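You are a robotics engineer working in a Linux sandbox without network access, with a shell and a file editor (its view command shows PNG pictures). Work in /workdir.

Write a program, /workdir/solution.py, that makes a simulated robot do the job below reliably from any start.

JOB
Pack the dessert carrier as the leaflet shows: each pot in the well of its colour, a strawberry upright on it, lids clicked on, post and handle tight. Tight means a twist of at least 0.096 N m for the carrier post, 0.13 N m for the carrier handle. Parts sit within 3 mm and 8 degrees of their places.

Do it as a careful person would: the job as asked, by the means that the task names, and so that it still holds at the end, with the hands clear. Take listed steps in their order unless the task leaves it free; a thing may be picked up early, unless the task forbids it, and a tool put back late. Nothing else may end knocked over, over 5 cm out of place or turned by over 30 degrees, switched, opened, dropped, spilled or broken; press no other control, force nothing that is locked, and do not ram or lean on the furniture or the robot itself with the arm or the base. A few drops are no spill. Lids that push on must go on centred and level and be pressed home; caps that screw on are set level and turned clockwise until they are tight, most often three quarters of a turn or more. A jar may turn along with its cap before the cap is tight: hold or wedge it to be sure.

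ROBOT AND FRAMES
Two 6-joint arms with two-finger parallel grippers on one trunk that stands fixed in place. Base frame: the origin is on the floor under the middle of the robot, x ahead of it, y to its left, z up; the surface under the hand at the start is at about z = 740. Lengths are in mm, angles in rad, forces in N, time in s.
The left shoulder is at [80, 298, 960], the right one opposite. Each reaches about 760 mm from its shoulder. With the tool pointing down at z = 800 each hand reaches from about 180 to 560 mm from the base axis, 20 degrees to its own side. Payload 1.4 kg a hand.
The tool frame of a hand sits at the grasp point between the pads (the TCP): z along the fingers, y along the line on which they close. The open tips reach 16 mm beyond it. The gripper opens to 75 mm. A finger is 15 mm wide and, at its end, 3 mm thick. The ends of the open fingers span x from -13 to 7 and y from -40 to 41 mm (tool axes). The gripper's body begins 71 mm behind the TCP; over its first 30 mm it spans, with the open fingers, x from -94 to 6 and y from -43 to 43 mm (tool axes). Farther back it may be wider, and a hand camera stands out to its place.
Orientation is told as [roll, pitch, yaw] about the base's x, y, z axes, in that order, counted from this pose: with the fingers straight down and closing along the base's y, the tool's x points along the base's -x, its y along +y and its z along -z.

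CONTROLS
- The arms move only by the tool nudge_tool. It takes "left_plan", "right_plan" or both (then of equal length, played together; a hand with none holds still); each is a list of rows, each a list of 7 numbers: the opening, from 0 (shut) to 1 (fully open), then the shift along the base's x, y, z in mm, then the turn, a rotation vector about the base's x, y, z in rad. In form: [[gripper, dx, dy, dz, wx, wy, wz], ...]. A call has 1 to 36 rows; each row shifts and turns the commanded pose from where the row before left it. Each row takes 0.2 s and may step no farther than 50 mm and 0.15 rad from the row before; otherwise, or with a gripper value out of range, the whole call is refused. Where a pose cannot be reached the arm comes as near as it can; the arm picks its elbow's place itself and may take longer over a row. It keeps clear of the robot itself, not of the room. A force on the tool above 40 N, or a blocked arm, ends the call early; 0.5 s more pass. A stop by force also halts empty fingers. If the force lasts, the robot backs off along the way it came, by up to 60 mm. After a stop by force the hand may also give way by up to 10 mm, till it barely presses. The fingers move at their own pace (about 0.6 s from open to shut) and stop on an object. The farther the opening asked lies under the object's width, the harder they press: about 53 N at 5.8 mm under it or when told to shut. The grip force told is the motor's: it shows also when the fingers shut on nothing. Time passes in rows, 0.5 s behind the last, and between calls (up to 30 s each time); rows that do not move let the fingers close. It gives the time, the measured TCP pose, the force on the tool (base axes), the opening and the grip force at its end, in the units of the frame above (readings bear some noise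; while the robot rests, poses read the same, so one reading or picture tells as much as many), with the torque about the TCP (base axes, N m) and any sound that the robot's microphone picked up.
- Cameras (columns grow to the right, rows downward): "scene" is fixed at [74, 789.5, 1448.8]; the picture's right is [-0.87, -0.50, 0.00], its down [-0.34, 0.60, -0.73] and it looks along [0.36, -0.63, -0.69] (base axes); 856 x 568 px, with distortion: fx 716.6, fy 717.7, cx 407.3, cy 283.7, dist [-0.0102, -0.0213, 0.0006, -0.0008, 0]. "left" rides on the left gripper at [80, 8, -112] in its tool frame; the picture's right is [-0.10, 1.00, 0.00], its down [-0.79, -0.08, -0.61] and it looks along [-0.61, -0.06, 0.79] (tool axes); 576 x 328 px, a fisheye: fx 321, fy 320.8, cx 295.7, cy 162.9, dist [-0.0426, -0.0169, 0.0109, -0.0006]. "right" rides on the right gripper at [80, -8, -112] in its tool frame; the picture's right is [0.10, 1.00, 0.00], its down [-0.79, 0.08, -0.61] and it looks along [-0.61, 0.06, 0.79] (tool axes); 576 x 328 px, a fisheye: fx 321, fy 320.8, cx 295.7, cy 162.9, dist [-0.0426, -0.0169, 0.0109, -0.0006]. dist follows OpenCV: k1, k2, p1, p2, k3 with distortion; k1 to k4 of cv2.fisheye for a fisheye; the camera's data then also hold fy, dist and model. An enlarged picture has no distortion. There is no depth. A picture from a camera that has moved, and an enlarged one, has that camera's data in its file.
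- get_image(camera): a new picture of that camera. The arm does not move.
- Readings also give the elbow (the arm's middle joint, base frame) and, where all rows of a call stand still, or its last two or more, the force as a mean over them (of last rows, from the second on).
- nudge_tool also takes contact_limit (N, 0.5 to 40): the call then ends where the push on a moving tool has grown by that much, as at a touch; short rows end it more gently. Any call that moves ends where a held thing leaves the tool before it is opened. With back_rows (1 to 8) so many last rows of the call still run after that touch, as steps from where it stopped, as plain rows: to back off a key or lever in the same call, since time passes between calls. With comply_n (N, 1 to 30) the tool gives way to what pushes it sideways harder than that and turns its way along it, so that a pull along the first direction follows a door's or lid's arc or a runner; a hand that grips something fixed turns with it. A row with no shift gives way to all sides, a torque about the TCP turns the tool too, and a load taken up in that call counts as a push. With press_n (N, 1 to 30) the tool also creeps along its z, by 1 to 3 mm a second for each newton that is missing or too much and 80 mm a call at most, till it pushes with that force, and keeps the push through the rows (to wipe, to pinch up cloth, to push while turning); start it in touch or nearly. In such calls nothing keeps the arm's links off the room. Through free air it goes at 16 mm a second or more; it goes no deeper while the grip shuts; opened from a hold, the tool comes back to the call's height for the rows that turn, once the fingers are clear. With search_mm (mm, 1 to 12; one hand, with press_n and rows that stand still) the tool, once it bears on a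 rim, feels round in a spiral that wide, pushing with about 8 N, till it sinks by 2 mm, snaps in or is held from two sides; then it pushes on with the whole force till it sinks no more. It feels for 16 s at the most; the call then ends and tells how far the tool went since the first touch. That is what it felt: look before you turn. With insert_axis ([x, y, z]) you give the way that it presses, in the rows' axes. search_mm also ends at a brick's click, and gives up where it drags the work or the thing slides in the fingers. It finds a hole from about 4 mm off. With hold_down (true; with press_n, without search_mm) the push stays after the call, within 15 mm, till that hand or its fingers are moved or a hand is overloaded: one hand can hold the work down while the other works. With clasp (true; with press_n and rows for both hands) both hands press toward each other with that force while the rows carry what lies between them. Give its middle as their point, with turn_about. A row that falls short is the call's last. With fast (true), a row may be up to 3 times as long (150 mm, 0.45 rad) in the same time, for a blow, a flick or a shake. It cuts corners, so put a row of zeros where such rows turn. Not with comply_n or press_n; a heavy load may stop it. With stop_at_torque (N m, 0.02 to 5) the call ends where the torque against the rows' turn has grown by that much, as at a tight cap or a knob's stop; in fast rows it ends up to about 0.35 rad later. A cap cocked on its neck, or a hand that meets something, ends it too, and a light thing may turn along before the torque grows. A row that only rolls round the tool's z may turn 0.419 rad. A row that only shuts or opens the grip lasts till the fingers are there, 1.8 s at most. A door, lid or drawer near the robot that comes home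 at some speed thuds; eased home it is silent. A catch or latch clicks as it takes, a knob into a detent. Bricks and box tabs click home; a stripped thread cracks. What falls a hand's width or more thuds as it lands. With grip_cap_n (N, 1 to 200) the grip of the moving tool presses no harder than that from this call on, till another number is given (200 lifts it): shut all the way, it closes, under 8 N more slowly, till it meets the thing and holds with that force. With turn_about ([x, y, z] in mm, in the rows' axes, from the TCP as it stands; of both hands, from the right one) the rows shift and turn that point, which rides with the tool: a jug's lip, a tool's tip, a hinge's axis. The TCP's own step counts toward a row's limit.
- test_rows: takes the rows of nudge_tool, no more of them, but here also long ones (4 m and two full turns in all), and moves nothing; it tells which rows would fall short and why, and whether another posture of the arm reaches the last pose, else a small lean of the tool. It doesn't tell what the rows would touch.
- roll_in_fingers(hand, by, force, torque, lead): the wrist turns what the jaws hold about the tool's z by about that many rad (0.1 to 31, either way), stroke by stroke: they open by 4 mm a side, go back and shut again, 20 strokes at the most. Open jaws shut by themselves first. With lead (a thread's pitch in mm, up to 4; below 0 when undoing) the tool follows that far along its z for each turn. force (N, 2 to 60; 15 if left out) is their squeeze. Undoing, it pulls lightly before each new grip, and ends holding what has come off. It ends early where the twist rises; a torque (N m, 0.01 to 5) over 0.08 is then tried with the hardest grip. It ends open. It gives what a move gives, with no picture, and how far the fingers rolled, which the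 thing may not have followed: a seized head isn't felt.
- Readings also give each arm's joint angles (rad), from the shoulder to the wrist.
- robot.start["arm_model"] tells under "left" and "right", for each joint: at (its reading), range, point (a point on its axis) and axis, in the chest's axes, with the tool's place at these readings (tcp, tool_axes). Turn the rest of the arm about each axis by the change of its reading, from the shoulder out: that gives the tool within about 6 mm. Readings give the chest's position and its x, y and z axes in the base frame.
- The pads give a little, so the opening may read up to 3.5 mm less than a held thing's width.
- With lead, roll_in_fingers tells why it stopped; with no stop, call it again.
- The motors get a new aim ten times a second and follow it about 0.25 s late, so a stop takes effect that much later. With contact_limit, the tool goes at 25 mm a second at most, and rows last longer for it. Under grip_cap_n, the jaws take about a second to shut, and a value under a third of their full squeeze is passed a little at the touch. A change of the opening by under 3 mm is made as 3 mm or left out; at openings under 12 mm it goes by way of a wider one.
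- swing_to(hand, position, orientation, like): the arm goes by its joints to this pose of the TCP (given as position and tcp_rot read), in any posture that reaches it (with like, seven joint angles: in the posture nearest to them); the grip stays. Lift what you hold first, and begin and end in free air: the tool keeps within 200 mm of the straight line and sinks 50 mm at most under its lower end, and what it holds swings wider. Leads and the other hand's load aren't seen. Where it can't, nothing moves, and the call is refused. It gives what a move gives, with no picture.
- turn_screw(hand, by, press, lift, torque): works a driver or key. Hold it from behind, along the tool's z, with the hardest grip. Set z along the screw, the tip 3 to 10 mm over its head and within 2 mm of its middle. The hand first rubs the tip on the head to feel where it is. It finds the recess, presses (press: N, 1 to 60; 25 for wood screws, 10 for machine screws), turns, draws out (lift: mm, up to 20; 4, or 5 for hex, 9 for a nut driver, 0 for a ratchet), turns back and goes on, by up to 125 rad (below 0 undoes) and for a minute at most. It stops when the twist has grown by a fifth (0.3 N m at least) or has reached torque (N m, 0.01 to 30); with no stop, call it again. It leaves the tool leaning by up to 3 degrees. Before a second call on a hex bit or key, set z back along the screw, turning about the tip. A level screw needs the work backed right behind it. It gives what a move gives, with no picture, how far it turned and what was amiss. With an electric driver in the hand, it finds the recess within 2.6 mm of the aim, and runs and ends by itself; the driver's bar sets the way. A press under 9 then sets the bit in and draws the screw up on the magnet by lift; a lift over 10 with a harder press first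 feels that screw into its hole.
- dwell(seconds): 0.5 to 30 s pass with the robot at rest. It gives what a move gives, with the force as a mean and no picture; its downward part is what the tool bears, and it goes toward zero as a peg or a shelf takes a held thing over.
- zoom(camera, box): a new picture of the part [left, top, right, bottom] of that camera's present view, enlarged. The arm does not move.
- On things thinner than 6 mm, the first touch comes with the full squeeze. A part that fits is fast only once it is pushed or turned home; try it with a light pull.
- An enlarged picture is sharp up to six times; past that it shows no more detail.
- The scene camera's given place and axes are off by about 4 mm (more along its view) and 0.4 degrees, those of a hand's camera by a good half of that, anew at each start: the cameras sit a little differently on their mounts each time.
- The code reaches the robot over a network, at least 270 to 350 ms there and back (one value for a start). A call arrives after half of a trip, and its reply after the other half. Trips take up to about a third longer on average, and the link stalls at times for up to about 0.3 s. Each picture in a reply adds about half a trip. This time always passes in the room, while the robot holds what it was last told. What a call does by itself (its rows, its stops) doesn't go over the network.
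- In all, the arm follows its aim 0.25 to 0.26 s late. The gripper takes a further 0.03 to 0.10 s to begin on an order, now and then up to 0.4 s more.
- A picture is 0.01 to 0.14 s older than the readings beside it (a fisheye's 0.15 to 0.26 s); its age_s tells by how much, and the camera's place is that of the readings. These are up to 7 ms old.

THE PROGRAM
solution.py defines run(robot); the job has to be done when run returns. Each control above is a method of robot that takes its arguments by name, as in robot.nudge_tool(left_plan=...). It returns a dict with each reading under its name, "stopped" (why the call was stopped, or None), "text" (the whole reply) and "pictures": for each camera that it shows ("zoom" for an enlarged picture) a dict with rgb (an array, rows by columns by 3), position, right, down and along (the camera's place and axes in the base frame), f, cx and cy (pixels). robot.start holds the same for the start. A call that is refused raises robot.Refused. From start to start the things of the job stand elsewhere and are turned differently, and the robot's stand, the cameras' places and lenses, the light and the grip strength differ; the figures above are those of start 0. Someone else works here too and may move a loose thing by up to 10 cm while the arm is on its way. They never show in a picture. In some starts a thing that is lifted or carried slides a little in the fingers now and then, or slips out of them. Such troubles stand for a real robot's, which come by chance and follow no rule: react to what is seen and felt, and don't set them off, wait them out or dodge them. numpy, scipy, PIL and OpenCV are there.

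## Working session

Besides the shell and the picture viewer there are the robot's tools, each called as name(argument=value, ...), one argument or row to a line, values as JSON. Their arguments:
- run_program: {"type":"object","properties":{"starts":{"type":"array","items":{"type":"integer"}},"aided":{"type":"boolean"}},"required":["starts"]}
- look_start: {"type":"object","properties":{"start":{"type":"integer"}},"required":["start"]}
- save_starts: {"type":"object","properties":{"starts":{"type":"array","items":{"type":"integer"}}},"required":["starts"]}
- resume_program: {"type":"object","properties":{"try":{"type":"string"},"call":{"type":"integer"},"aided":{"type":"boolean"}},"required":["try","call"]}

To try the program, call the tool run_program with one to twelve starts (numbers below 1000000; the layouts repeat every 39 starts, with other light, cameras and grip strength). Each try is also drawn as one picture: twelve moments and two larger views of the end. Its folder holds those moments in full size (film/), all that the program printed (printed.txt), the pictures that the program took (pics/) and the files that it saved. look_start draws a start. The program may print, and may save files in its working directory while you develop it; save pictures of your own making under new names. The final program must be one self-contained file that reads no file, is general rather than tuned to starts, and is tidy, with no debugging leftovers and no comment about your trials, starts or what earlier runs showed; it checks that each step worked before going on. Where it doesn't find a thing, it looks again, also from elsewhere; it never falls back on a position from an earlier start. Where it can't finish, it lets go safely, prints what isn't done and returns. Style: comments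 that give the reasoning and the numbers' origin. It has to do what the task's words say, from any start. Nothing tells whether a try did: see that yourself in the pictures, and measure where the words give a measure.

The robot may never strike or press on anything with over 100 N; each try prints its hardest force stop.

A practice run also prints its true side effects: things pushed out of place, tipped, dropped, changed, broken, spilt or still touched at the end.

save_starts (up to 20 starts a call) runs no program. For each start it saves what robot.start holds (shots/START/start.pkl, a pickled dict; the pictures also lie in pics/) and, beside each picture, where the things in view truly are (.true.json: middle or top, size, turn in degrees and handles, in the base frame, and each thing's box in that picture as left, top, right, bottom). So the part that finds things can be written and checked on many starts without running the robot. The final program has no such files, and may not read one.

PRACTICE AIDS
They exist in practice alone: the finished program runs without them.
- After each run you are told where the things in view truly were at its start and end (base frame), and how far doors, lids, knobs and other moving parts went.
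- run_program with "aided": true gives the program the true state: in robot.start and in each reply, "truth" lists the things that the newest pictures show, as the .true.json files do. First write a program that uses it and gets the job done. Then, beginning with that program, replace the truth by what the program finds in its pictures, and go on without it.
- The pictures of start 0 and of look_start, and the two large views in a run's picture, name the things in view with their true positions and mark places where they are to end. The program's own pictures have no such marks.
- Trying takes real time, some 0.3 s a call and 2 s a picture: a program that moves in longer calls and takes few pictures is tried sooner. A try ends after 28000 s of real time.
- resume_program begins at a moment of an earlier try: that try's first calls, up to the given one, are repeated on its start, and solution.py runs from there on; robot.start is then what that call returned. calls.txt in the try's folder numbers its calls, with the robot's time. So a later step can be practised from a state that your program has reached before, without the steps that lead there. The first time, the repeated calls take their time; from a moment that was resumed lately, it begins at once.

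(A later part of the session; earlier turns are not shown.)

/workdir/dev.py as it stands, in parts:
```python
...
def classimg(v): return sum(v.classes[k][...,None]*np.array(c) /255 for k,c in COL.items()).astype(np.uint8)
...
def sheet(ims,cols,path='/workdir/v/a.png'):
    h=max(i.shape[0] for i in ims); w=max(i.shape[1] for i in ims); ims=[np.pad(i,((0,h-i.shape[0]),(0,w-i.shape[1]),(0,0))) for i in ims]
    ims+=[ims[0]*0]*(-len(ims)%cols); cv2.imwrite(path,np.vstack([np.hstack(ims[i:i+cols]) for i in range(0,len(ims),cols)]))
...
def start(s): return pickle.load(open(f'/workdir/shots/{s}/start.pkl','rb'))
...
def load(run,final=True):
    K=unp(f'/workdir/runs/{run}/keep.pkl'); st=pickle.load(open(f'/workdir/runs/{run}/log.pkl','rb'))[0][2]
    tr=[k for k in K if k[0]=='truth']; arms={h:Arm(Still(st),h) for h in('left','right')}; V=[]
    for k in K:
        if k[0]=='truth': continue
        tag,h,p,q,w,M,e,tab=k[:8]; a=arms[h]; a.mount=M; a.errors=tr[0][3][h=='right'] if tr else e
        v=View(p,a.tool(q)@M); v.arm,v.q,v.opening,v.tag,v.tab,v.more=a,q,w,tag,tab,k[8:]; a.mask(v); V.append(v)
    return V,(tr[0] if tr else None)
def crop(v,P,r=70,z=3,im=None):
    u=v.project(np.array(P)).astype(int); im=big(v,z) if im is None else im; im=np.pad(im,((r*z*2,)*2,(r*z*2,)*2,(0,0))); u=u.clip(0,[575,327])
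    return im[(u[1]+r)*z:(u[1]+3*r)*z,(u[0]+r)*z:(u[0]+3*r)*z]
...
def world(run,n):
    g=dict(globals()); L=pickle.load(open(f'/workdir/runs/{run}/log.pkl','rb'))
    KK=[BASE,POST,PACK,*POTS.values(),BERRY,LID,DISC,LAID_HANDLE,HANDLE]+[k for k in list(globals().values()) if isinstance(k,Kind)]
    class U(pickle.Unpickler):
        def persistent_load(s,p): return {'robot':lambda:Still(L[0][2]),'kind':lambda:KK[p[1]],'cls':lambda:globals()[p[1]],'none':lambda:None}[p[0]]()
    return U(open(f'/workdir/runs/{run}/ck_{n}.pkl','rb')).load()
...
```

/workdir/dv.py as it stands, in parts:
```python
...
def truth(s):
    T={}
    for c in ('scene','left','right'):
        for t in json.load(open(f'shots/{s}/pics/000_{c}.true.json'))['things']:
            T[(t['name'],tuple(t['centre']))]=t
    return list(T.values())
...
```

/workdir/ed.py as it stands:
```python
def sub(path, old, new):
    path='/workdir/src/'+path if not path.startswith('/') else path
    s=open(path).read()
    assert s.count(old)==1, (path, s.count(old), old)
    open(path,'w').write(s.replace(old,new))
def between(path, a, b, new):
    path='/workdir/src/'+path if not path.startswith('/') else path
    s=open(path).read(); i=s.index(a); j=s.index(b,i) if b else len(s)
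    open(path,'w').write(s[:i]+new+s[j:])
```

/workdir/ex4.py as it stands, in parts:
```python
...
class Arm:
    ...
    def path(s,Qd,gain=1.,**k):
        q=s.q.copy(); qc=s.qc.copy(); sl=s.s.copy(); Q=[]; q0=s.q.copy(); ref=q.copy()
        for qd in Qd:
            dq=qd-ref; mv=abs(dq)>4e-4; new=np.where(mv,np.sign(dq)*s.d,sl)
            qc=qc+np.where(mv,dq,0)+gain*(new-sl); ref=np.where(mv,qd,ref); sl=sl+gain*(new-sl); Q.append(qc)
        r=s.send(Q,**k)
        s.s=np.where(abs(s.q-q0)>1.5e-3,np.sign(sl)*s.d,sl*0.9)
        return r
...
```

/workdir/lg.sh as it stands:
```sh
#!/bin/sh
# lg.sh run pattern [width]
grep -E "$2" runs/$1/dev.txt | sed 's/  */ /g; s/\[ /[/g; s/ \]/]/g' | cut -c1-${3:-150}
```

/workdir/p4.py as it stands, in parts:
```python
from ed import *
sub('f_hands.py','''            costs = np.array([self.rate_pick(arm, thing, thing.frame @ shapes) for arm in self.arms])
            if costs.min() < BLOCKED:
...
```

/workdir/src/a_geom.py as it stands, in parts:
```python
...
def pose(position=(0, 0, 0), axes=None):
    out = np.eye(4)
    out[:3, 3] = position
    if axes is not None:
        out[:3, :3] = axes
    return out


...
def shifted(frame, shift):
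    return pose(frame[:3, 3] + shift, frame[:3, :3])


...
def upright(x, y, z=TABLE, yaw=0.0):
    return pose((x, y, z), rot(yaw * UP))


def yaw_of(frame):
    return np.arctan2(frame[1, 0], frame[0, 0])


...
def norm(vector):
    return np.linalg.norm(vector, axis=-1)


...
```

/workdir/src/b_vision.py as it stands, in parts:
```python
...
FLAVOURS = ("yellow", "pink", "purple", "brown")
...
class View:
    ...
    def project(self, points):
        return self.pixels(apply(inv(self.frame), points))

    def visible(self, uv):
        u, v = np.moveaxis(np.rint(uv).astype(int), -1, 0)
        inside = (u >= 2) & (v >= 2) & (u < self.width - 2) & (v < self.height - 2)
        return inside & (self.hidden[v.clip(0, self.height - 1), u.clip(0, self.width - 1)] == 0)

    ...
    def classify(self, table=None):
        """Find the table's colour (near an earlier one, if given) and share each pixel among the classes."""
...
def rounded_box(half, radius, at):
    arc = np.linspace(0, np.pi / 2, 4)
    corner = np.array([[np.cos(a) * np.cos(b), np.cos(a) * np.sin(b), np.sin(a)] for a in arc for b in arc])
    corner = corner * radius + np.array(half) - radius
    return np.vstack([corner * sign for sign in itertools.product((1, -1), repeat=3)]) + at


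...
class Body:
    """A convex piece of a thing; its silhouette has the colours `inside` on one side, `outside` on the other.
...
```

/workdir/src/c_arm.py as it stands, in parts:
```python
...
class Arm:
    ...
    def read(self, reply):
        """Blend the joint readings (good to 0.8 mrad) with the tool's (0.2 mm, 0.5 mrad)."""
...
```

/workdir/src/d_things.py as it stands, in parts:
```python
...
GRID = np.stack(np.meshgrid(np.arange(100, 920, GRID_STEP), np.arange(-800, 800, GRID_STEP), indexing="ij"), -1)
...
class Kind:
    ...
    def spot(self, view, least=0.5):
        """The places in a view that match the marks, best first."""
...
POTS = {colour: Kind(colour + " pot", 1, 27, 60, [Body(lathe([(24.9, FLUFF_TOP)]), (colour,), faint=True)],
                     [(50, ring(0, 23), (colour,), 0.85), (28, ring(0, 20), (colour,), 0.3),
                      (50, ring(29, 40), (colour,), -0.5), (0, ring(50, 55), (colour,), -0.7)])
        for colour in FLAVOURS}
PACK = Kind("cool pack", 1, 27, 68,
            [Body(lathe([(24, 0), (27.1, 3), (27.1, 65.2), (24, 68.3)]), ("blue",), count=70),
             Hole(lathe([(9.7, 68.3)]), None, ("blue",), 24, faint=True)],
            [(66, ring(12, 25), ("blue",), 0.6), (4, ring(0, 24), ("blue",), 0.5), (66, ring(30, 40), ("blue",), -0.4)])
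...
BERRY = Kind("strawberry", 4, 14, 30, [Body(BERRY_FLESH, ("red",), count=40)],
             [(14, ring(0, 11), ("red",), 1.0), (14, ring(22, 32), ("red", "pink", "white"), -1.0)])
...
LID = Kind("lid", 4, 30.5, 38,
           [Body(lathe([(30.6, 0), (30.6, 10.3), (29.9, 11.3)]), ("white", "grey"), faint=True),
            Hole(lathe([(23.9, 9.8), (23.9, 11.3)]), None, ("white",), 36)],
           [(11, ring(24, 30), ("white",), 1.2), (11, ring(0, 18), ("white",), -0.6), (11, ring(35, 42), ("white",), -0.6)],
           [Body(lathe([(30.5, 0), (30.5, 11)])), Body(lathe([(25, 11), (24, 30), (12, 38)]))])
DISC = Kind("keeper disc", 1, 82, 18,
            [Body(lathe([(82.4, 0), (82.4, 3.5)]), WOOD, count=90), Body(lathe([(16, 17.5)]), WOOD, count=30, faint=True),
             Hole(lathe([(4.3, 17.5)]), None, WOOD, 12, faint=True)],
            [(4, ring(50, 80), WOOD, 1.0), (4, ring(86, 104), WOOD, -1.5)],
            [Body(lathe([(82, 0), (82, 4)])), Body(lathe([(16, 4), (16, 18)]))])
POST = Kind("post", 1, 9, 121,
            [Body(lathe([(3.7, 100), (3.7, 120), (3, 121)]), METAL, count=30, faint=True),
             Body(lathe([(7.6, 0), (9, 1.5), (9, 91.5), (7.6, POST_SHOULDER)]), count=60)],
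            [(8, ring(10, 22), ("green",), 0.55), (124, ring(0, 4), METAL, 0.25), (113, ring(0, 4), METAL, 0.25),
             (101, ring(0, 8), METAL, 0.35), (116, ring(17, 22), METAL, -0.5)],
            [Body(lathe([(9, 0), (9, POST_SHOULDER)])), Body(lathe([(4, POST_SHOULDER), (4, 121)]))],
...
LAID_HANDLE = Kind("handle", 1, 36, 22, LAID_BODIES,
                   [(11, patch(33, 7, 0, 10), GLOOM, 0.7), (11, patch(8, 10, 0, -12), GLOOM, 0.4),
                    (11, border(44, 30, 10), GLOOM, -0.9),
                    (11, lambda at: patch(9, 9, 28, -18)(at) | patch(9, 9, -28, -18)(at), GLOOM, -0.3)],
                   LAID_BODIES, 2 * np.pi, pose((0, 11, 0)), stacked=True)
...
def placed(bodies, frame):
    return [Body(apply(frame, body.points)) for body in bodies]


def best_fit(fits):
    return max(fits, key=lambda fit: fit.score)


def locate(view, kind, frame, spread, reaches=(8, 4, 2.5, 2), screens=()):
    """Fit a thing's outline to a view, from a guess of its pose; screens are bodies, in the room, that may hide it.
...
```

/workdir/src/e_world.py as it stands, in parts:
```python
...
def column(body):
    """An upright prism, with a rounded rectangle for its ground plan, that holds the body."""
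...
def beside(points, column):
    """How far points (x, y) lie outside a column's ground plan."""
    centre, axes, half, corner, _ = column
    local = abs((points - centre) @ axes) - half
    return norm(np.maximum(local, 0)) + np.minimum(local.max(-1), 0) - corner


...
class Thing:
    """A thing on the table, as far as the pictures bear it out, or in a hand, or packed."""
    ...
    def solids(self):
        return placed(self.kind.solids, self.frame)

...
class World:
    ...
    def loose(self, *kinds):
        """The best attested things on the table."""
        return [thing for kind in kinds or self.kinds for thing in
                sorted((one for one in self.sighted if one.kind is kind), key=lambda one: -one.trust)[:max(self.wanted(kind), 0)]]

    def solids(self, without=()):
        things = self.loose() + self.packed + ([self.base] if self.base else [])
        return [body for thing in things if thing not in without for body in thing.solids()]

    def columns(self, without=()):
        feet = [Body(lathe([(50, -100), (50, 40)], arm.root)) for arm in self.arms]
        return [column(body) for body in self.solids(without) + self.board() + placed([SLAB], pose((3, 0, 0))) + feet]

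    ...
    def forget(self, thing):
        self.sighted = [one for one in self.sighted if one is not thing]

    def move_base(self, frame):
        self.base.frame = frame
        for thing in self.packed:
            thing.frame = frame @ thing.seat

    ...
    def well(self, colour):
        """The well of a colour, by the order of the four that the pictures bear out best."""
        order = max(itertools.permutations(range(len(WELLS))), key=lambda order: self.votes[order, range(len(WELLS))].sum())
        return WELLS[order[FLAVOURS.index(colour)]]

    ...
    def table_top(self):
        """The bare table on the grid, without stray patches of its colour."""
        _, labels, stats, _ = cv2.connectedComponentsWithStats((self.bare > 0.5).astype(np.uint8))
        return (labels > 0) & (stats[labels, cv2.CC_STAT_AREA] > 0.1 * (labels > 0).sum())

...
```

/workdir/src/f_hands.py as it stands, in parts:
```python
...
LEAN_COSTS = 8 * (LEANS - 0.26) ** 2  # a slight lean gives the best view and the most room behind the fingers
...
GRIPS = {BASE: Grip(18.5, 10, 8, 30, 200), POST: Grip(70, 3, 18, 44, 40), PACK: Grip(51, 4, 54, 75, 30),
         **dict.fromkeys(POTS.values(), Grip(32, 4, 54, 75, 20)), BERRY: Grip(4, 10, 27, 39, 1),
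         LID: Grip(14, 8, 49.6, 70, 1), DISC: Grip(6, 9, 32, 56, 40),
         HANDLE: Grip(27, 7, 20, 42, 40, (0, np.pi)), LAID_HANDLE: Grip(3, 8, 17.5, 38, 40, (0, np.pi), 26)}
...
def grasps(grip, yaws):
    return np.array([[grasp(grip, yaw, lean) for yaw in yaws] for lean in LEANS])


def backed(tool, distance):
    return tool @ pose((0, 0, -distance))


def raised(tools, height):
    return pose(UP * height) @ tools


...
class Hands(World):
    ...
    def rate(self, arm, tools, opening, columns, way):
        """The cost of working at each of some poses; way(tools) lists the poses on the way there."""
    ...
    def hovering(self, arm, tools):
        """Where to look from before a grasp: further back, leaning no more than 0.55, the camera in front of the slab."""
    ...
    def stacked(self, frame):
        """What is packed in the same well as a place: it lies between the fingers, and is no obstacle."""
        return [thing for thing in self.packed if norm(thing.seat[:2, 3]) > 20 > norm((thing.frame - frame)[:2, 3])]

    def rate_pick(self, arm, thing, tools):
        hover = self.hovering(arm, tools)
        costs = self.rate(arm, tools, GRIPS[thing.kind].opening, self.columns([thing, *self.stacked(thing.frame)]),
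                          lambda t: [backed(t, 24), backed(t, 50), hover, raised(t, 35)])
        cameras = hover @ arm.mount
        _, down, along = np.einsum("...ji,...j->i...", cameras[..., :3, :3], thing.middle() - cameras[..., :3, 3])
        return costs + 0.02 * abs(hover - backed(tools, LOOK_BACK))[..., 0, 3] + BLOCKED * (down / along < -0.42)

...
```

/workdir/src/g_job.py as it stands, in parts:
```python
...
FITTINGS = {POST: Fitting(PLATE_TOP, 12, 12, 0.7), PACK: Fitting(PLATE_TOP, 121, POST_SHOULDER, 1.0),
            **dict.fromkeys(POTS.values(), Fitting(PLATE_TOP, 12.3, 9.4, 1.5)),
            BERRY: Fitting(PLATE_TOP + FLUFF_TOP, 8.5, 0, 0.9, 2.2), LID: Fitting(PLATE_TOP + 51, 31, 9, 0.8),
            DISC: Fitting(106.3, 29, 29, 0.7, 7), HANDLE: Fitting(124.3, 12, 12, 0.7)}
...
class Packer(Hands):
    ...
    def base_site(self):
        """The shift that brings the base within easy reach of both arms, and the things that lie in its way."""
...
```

```bash
cd /workdir && cat > lay.py <<'E'
exec(open('/workdir/dev.py').read()); import dv,re
RUNS={}
for r in sorted(os.listdir('/workdir/runs')):
    m=re.match(r'(\d+)_start(\d+)$',r)
    if not m or int(m[1])<16: continue
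    try: l=[x for x in open(f'/workdir/runs/{r}/dev.txt') if 'CKPT find' in x]
    except Exception: continue
    if l and os.path.exists(f'/workdir/runs/{r}/ck_{l[0].split()[0]}.pkl'): RUNS[int(m[2])%39]=(r,int(l[0].split()[0]))
def lay(k):
    W=world(*RUNS[k])
    for a in W.arms: a.motors=getattr(a,'motors',a.q)
    return W
E
cat > t_prep.py <<'E'
exec(open('lay.py').read())
ORDER=[POST,PACK,*POTS.values(),BERRY,LID,DISC,LAID_HANDLE]
for k in (map(int,sys.argv[1:]) if sys.argv[1:] else range(39)):
    W=lay(k); t0=time.time(); out=[]
    miss=[f'{K.name}:{len(W.loose(K))}' for K in ORDER if len(W.loose(K))<K.number]
    sh,way=W.base_site(); W.move_base(shifted(W.base.frame,[*sh,0]))
    for t in way: W.forget(t)
    for K in ORDER:
        seats=[W.well(c) for c in FLAVOURS] if K in(BERRY,LID) else [W.well(K.name[:-4])] if 'pot' in K.name else [(0,0)]
        for at in seats:
            things=W.loose(K); shapes=grasps(GRIPS[K],GRIPS[K].yaws)
            if things:
                c=np.array([(np.array([W.rate_pick(a,t,t.frame@shapes) for a in W.arms])+LEAN_COSTS[:,None]).min() for t in things]); t=things[c.argmin()]
                if c.min()>8: out.append((K.name[:6],*map(int,t.frame[:2,3]),int(c.min())))
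                W.forget(t)
            if K is not LAID_HANDLE:
                t=Thing(K,None,0); t.seat=pose((*at[:2],FITTINGS[K].seat)); W.packed.append(t); W.move_base(W.base.frame)
    print(k,RUNS[k][0],'base',W.base.frame[:2,3].astype(int),'way',len(way),'MISS' if miss else '',miss or '',out,flush=True)
E
(python3 t_prep.py $(seq 0 19) > v/p1.txt 2>&1 &); python3 t_prep.py $(seq 20 38) > v/p2.txt 2>&1; sleep 15; cat v/p1.txt v/p2.txt
```

```text
0 027_start0 base [439  29] way 0   []
1 027_start1 base [360  88] way 0   [('lid', 196, 89, 100)]
2 027_start2 base [440 -29] way 0   []
3 027_start3 base [438  54] way 0   []
4 027_start4 base [442 -77] way 0   [('handle', 618, -137, 100)]
5 027_start5 base [440  55] way 0   []
6 027_start6 base [390  76] way 0   []
7 027_start7 base [421  49] way 0   [('handle', 481, -370, 100)]
8 027_start8 base [370 -34] way 0   []
9 025_start48 base [408 -36] way 0   []
10 025_start49 base [291  16] way 0   []
11 026_start11 base [405  73] way 0   []
12 024_start51 base [403   2] way 2   []
13 027_start13 base [407  60] way 2   []
14 026_start14 base [442  57] way 0   []
15 024_start54 base [421 -74] way 0   []
16 026_start16 base [458  54] way 0   []
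17 029_start17 base [416  -3] way 3   []
18 026_start18 base [439  32] way 0   []
19 024_start58 base [396  38] way 0   []
20 029_start20 base [428  53] way 0   []
21 026_start21 base [427  31] way 0 MISS ['handle:0'] []
22 028_start22 base [440 -50] way 0   []
23 025_start62 base [324  64] way 0   []
24 028_start24 base [412 140] way 0   []
25 029_start25 base [417  -3] way 2   []
26 029_start26 base [468  92] way 0   []
27 028_start27 base [407   6] way 3   []
28 029_start28 base [456  64] way 0   []
29 028_start29 base [448 -37] way 0   []
30 029_start30 base [426  33] way 0   []
31 028_start31 base [440  61] way 0   []
32 028_start32 base [403   1] way 2   [('brown ', 690, 13, 8)]
33 016_start33 base [410   7] way 4   []
34 028_start34 base [401   1] way 0 MISS ['post:0'] []
35 028_start35 base [400  75] way 1   []
36 028_start36 base [436 -23] way 1   []
37 028_start37 base [451  43] way 0   []
38 029_start38 base [421 -99] way 0   []
```

```bash
cd /workdir && cat >> lay.py <<'E'
def mapimg(W,z=1.6,x1=800,y=620):
    im=np.zeros((*GRID.shape[:2],3),np.uint8); im[W.table_top()]=(170,140,110); im[W.scenery==0]=(0,0,200)
    for c in W.columns(): im[beside(GRID,c)<0]=(0,200,0)
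    for t in W.loose(LAID_HANDLE):
        for b in t.solids(): im[beside(GRID,column(b))<0]=(255,0,255)
    im=im[GRID[:,0,0]<x1][:,abs(GRID[0,:,1])<y]
    return cv2.resize(im[::-1,::-1],None,fx=z,fy=z,interpolation=cv2.INTER_NEAREST)
E
python3 - <<'E'
exec(open('lay.py').read())
ims=[mapimg(lay(k)) for k in (1,4,7,21)]
for k in (1,4,7,21): ims.append(cv2.resize(dv.start(k)['pictures']['scene']['rgb'][40:520,:,::-1].copy(),(496,278)))
sheet([ims[i] for i in (0,4,1,5,2,6,3,7)],2)
E
```

```text
(no output)
```

View /workdir/v/a.png

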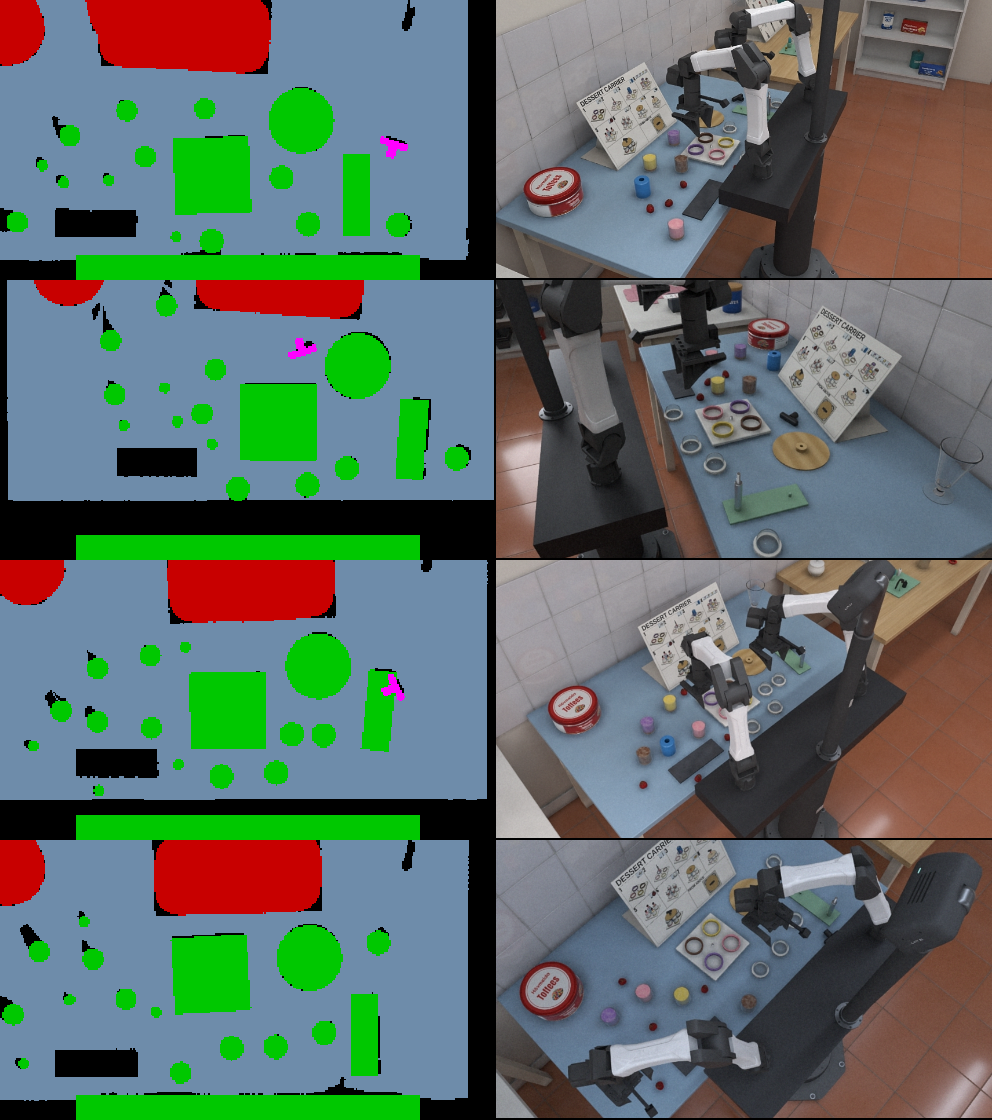

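```bash
cd /workdir && python3 - <<'E'
exec(open('lay.py').read())
V,_=load('026_start21'); V=[v for v in V if 'survey' in v.tag]; W=lay(21)
ims=[]; P=np.array([195,-225,750.])
for i,v in enumerate(V):
    u=v.project(P)
    if v.visible(u[None])[0] and norm(v.frame[:3,3]-P)<450:
        v.classify(v.tab); s=LAID_HANDLE.spot(v,0.3); print(i,v.arm.name,v.frame[:3,3],[(round(a,2),f[:2,3].round(),round(np.degrees(yaw_of(f)))) for a,f in s])
        ims+= [crop(v,P,60,2),crop(v,P,60,2,cv2.resize(classimg(v),None,fx=2,fy=2))]
sheet(ims,6)
print([t for t in dv.truth(21) if 'handle' in t['name']],[t for t in dv.truth(60) if 'handle' in t['name']], [t for t in dv.truth(99) if 'handle' in t['name']])
E
./lg.sh 026_start21 'handle|TROUBLE' 160 | head -20
```

```text
13 right [ 251.08 -322.94 1137.03] [(0.69, array([217., 158.]), 80), (0.68, array([100., -95.]), 180)]
[] [] []
56 TROUBLE the carrier base is not where it was
392 TROUBLE the strawberry is not well in its place
1041 TROUBLE the handle could not be picked up
1487 TROUBLE the handle could not be picked up
1933 TROUBLE the handle could not be picked up
1933 CKPT put the handle on None
```

View /workdir/v/a.png

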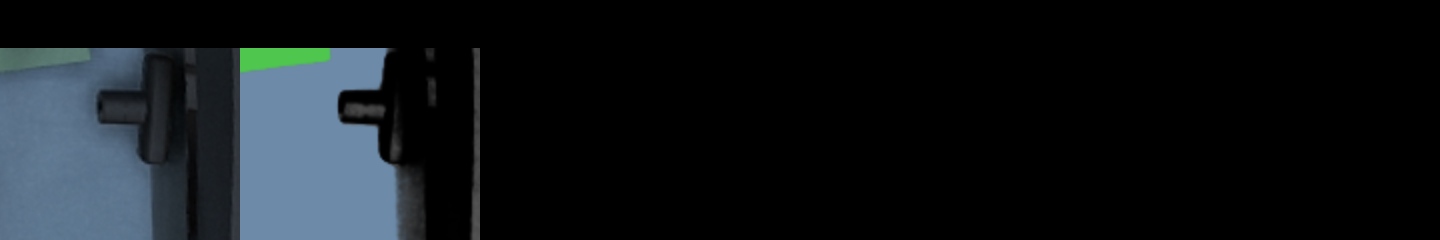

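```bash
cd /workdir && python3 - <<'E'
from ed import *
sub('f_hands.py','''    def rate_pick(self, arm, thing, tools):
        hover = self.hovering(arm, tools)
        costs = self.rate(arm, tools, GRIPS[thing.kind].opening, self.columns([thing, *self.stacked(thing.frame)]),
                          lambda t: [backed(t, 24), backed(t, 50), hover, raised(t, 35)])''','''    def rate_pick(self, arm, thing, tools, more=(), gone=()):
        """The cost of picking a thing up at each of some poses, with more columns in the way and some things gone."""
        hover, columns = self.hovering(arm, tools), self.columns([thing, *self.stacked(thing.frame), *gone]) + list(more)
        costs = self.rate(arm, tools, GRIPS[thing.kind].opening, columns,
                          lambda t: [backed(t, 24), backed(t, 50), hover, raised(t, 35)])''')
E
cat > t_prep2.py <<'E'
exec(open('lay.py').read())
TOWER=Body(rounded_box((78,78,124),30,(0,0,0)))
for k in (map(int,sys.argv[1:]) if sys.argv[1:] else range(39)):
    W=lay(k); out=[]
    sh,way=W.base_site(); W.move_base(shifted(W.base.frame,[*sh,0]))
    for t in way: W.forget(t)
    ghost=[column(b) for b in placed([TOWER],W.base.frame)]
    for t in W.loose():
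        K=t.kind; shapes=grasps(GRIPS[K],GRIPS[K].yaws)
        f=lambda *m:(np.array([W.rate_pick(a,t,t.frame@shapes,*m) for a in W.arms])+LEAN_COSTS[:,None]).min()
        c=f(ghost,W.loose())
        if c>7: out.append((K.name[:6],*map(int,t.frame[:2,3]),int(c),int(f((),W.loose())),int(f())))
    if out: print(k,'base',W.base.frame[:2,3].astype(int),out,flush=True)
E
(python3 t_prep2.py $(seq 0 19) > v/p1.txt 2>&1 &); python3 t_prep2.py $(seq 20 38) > v/p2.txt 2>&1; sleep 12; cat v/p1.txt v/p2.txt; grep -n "def rounded_box" -A8 src/b_vision.py
```

```text
1 base [360  88] [('lid', 196, 89, 100, 1, 1)]
4 base [442 -77] [('handle', 618, -137, 100, 100, 100)]
7 base [421  49] [('handle', 481, -370, 100, 100, 100)]
32 base [403   1] [('brown ', 690, 13, 8, 8, 8)]
118:def rounded_box(half, radius, at):
119-    arc = np.linspace(0, np.pi / 2, 4)
120-    corner = np.array([[np.cos(a) * np.cos(b), np.cos(a) * np.sin(b), np.sin(a)] for a in arc for b in arc])
121-    corner = corner * radius + np.array(half) - radius
122-    return np.vstack([corner * sign for sign in itertools.product((1, -1), repeat=3)]) + at
123-
124-
125-def seen_from(eye, points, target):
126-    """Pinhole picture of points from eye, looking at target; its axes are right-handed like a camera's."""
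```

```bash
cd /workdir && cat > t_prep3.py <<'E'
exec(open('lay.py').read())
TOWER=Body(rounded_box((78,78,124),30,(0,0,0)))
G=GRIPS[LAID_HANDLE]
for k in (4,7,21):
    W=lay(k); sh,way=W.base_site(); W.move_base(shifted(W.base.frame,[*sh,0]))
    if k==21:
        V,_=load('026_start21'); v=[v for v in V if 'survey' in v.tag][13]; v.classify(v.tab)
        f=best_fit(locate(v,LAID_HANDLE,upright(x,y,yaw=np.pi/2),(8,1,.005,.1),(12,6,3,2)) for x in (170,180,190) for y in (-240,-225,-210)); print(f.frame[:3,3],yaw_of(f.frame),f.support,f.count)
        W.sighted.append(Thing(LAID_HANDLE,f.frame,1))
    t=W.loose(LAID_HANDLE)[0]; ghost=[column(b) for b in placed([TOWER],W.base.frame)]; print(k,t.frame[:3,3],np.degrees(yaw_of(t.frame)))
    for name,aside,yaw in (('std',26,0),('std',26,np.pi),('far',-29,0),('far',-29,np.pi),('stem',-25,np.pi/2),('stem2',25,-np.pi/2)):
        shapes=grasps(G._replace(aside=aside),(yaw,))
        for g in ((),ghost):
            print('  ',name,round(yaw,1),len(g),*[np.minimum(W.rate_pick(a,t,t.frame@shapes,g,W.loose())[:,0],99).astype(int) for a in W.arms])
E
python3 t_prep3.py
```

```text
4 [ 618.92 -137.25  739.75] 108.01684485197167
   std 0 0 [99 99 99 99 99 99 99 99 99 99 99 99] [99 99 99 99 99 99 99 99 99 99 99 99]
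   std 0 1 [99 99 99 99 99 99 99 99 99 99 99 99] [99 99 99 99 99 99 99 99 99 99 99 99]
   std 3.1 0 [99 99 99 99 99 99 99 99 99 99 99 99] [99 99 99 99 99 99 99 99 99 99 99 99]
   std 3.1 1 [99 99 99 99 99 99 99 99 99 99 99 99] [99 99 99 99 99 99 99 99 99 99 99 99]
   far 0 0 [99 99 99 99 99 99 99 99 99 99 99 99] [99 99 99 99 99 99 99 99 99 99 99 99]
   far 0 1 [99 99 99 99 99 99 99 99 99 99 99 99] [99 99 99 99 99 99 99 99 99 99 99 99]
   far 3.1 0 [99 99 99 99 99 99 99 99 99 99 99 99] [99 99 99 99 99 99 99 99 99 99 99 99]
   far 3.1 1 [99 99 99 99 99 99 99 99 99 99 99 99] [99 99 99 99 99 99 99 99 99 99 99 99]
   stem 1.6 0 [99 99 99 99 99 99 99 99 99 99 99 99] [99 99 99 99 99 99 99 99 99 99 99 99]
   stem 1.6 1 [99 99 99 99 99 99 99 99 99 99 99 99] [99 99 99 99 99 99 99 99 99 99 99 99]
   stem2 -1.6 0 [99 99 99 99 99 99 99 99 99 99 99 99] [99 99 99 99 99 99 99  1  3 99 99 99]
   stem2 -1.6 1 [99 99 99 99 99 99 99 99 99 99 99 99] [99 99 99 99 99 99 99  3 99 99 99 99]
7 [ 481.4  -370.21  748.11] -153.61094585602982
   std 0 0 [99 99 99 99 99 99 99 99 99 99 99 99] [99 99 99 99 99 99 99 99 99 99 99 99]
   std 0 1 [99 99 99 99 99 99 99 99 99 99 99 99] [99 99 99 99 99 99 99 99 99 99 99 99]
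   std 3.1 0 [99 99 99 99 99 99 99 99 99 99 99 99] [99 99 99 99 99 99 99 99 99 99 99 99]
   std 3.1 1 [99 99 99 99 99 99 99 99 99 99 99 99] [99 99 99 99 99 99 99 99 99 99 99 99]
   far 0 0 [99 99 99 99 99 99 99 99 99 99 99 99] [99 99 99 99 99 99 99 99 99 99 99 99]
   far 0 1 [99 99 99 99 99 99 99 99 99 99 99 99] [99 99 99 99 99 99 99 99 99 99 99 99]
   far 3.1 0 [99 99 99 99 99 99 99 99 99 99 99 99] [99  1  0  0  0  0  0  1  1  2  2 99]
   far 3.1 1 [99 99 99 99 99 99 99 99 99 99 99 99] [99  1  0  0  0  0  0  1  1  2  2 99]
   stem 1.6 0 [99 99 99 99 99 99 99 99 99 99 99 99] [99 99 99 99 99 99 99 99 99 99 99 99]
   stem 1.6 1 [99 99 99 99 99 99 99 99 99 99 99 99] [99 99 99 99 99 99 99 99 99 99 99 99]
   stem2 -1.6 0 [99 99 99 99 99 99 99 99 99 99 99 99] [99 99 99 99 99 99 99 99 99 99 99 99]
   stem2 -1.6 1 [99 99 99 99 99 99 99 99 99 99 99 99] [99 99 99 99 99 99 99 99 99 99 99 99]
[ 172.88 -231.99  739.95] 1.4648427790641028 0.6081081081081081 45
21 [ 172.88 -231.99  739.95] 83.92930889058759
   std 0 0 [99 99 99 99 99 99 99 99 99 99 99 99] [99 99 99 99 99 99 99 99 99 99 99 99]
   std 0 1 [99 99 99 99 99 99 99 99 99 99 99 99] [99 99 99 99 99 99 99 99 99 99 99 99]
   std 3.1 0 [99 99 99 99 99 99 99 99 99 99 99 99] [99 99 99 99 99 99 99 99 99 99 99 99]
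   std 3.1 1 [99 99 99 99 99 99 99 99 99 99 99 99] [99 99 99 99 99 99 99 99 99 99 99 99]
   far 0 0 [99 99 99 99 99 99 99 99 99 99 99 99] [99 99 99 99 99 99 99 99 99 99 99 99]
   far 0 1 [99 99 99 99 99 99 99 99 99 99 99 99] [99 99 99 99 99 99 99 99 99 99 99 99]
   far 3.1 0 [99 99 99 99 99 99 99 99 99 99 99 99] [99 99 99 99 99 99 99 99 99 99 99 99]
   far 3.1 1 [99 99 99 99 99 99 99 99 99 99 99 99] [99 99 99 99 99 99 99 99 99 99 99 99]
   stem 1.6 0 [99 99 99 99 99 99 99 99 99 99 99 99] [99 99 99 99 99 99 99 99 99 99 99 99]
   stem 1.6 1 [99 99 99 99 99 99 99 99 99 99 99 99] [99 99 99 99 99 99 99 99 99 99 99 99]
   stem2 -1.6 0 [99 99 99 99 99 99 99 99 99 99 99 99] [ 2 99 99 99 99 99 99 99 99 99 99 99]
   stem2 -1.6 1 [99 99 99 99 99 99 99 99 99 99 99 99] [ 2 99 99 99 99 99 99 99 99 99 99 99]
```

```bash
cd /workdir && python3 - <<'E'
import os,re,pickle,numpy as np
for r in sorted(os.listdir('runs')):
    f=f'runs/{r}/dev.txt'
    if not os.path.exists(f) or r[:3]=='025': continue
    T=open(f).read().split('\n'); L=None; last=None; grips=0
    for l in T:
        if ' grip ' in l: last=l; grips+=1
        if 'left the tool' in l or 'slipped out' in l:
            try: L=L or pickle.load(open(f'runs/{r}/log.pkl','rb'))
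            except Exception: continue
            n=int(l.split()[0]); g=int(last.split()[0]) if last else n
            k=L[n][1]; h='left' if 'left_plan' in k or k.get('hand')=='left' else 'right'
            print(r,n,'grip#',grips,' '.join(last.split()[:4]) if last else '','|',l.split(None,1)[1][:40],'| moved',(np.array(L[n][2][h+'_position'])-L[g][2][h+'_position']).round(),'dt',round(L[n][2]['t']-L[g][2]['t'],1), 'rows',len(k.get(h+'_plan',[])))
E
```

```text
011_start2 145 grip# 9 142 grip post 17.0 | STOPPED nudge_tool stopped in row 6 (rig | moved [13.  1. -0.] dt 7.5 rows 7
011_start2 147 grip# 9 142 grip post 17.0 | STOPPED nudge_tool stopped in row 5 (rig | moved [17. -1.  0.] dt 10.7 rows 7
011_start2 160 grip# 10 157 grip post 16.8 | STOPPED nudge_tool stopped in row 5 (rig | moved [12.  3. -0.] dt 6.3 rows 7
011_start2 162 grip# 10 157 grip post 16.8 | STOPPED nudge_tool stopped in row 7 (rig | moved [15. -0.  0.] dt 9.4 rows 8
016_start8 154 grip# 5 152 grip lid 58.1 | STOPPED nudge_tool stopped in row 6 (rig | moved [ -1.   8. 103.] dt 4.4 rows 17
016_start8 155 grip# 5 152 grip lid 58.1 | TROUBLE the right arm was stopped on its | moved [ -1.   7. 103.] dt 5.5 rows 0
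019_start67 518 grip# 24 516 grip lid 58.1 | STOPPED nudge_tool stopped in row 8 (rig | moved [ 59.  81. 145.] dt 5.2 rows 22
019_start67 519 grip# 24 516 grip lid 58.1 | TROUBLE the right arm was stopped on its | moved [ 59.  82. 145.] dt 6.2 rows 0
024_start44 201 grip# 11 199 grip cool pack | STOPPED nudge_tool stopped in row 5 (lef | moved [  2. -62.  74.] dt 4.8 rows 17
024_start44 202 grip# 11 199 grip cool pack | TROUBLE the left arm was stopped on its  | moved [  2. -63.  73.] dt 5.8 rows 0
024_start49 263 grip# 14 261 grip purple pot | STOPPED nudge_tool stopped in row 9 (lef | moved [-124.  -54.   73.] dt 5.2 rows 13
024_start49 264 grip# 14 261 grip purple pot | TROUBLE the left arm was stopped on its  | moved [-124.  -54.   72.] dt 6.2 rows 0
024_start54 60 grip# 1 58 grip post 16.8 | STOPPED nudge_tool stopped in row 24 (ri | moved [ 74. 256.  63.] dt 8.0 rows 28
024_start54 61 grip# 1 58 grip post 16.8 | TROUBLE the right arm was stopped on its | moved [ 75. 256.  63.] dt 9.1 rows 0
024_start67 266 grip# 14 264 grip pink pot | STOPPED nudge_tool stopped in row 8 (lef | moved [ -82. -128.   77.] dt 5.4 rows 15
024_start67 267 grip# 14 264 grip pink pot | TROUBLE the left arm was stopped on its  | moved [ -82. -128.   76.] dt 6.4 rows 0
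026_start11 239 grip# 13 237 grip yellow pot | STOPPED nudge_tool stopped in row 4 (lef | moved [ 3. -2. 90.] dt 4.3 rows 29
026_start11 300 grip# 15 299 grip pink pot | STOPPED nudge_tool stopped in row 6 (lef | moved [ 2. -0. 38.] dt 2.4 rows 7
026_start11 383 grip# 18 381 grip brown pot | STOPPED nudge_tool stopped in row 6 (lef | moved [ -3. -24.  92.] dt 4.7 rows 17
026_start14 496 grip# 22 494 grip lid 49.1 | STOPPED nudge_tool stopped in row 7 (lef | moved [ 41.  43. 132.] dt 4.7 rows 19
026_start16 58 grip# 1 57 grip base 6.7 | STOPPED nudge_tool stopped in row 9 (lef | moved [ -9. -35.  37.] dt 2.7 rows 15
027_start0 211 grip# 2 144 grip lid 49.1 | STOPPED nudge_tool stopped in row 1 (rig | moved [2. 1. 1.] dt 92.4 rows 1
028_start24 178 grip# 2 166 grip lid 49.4 | STOPPED nudge_tool stopped in row 3 (rig | moved [ 0. -1.  0.] dt 17.6 rows 3
028_start24 180 grip# 2 166 grip lid 49.4 | STOPPED nudge_tool stopped in row 3 (rig | moved [ 0. -0.  0.] dt 25.8 rows 3
028_start24 189 grip# 2 166 grip lid 49.4 | STOPPED nudge_tool stopped in row 3 (rig | moved [ 0. -0.  0.] dt 38.3 rows 3
028_start24 205 grip# 2 166 grip lid 49.4 | STOPPED nudge_tool stopped in row 3 (rig | moved [ 0. -0.  0.] dt 59.8 rows 3
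028_start24 223 grip# 2 166 grip lid 49.4 | STOPPED nudge_tool stopped in row 3 (rig | moved [ 0. -1.  0.] dt 84.5 rows 3
029_start20 78 grip# 1 59 grip strawberry 29.2 | STOPPED nudge_tool stopped in row 1 (lef | moved [0. 1. 0.] dt 26.5 rows 1
029_start26 67 grip# 1 58 grip strawberry 29.0 | STOPPED nudge_tool stopped in row 1 (lef | moved [0. 0. 1.] dt 11.3 rows 1
029_start26 100 grip# 1 58 grip strawberry 29.0 | STOPPED nudge_tool stopped in row 1 (lef | moved [ 0. -0.  1.] dt 63.7 rows 1
029_start30 82 grip# 1 58 grip strawberry 26.7 | STOPPED nudge_tool stopped in row 1 (lef | moved [0. 0. 0.] dt 29.9 rows 1
029_start30 88 grip# 1 58 grip strawberry 26.7 | STOPPED nudge_tool stopped in row 1 (lef | moved [0. 0. 0.] dt 36.9 rows 1
```

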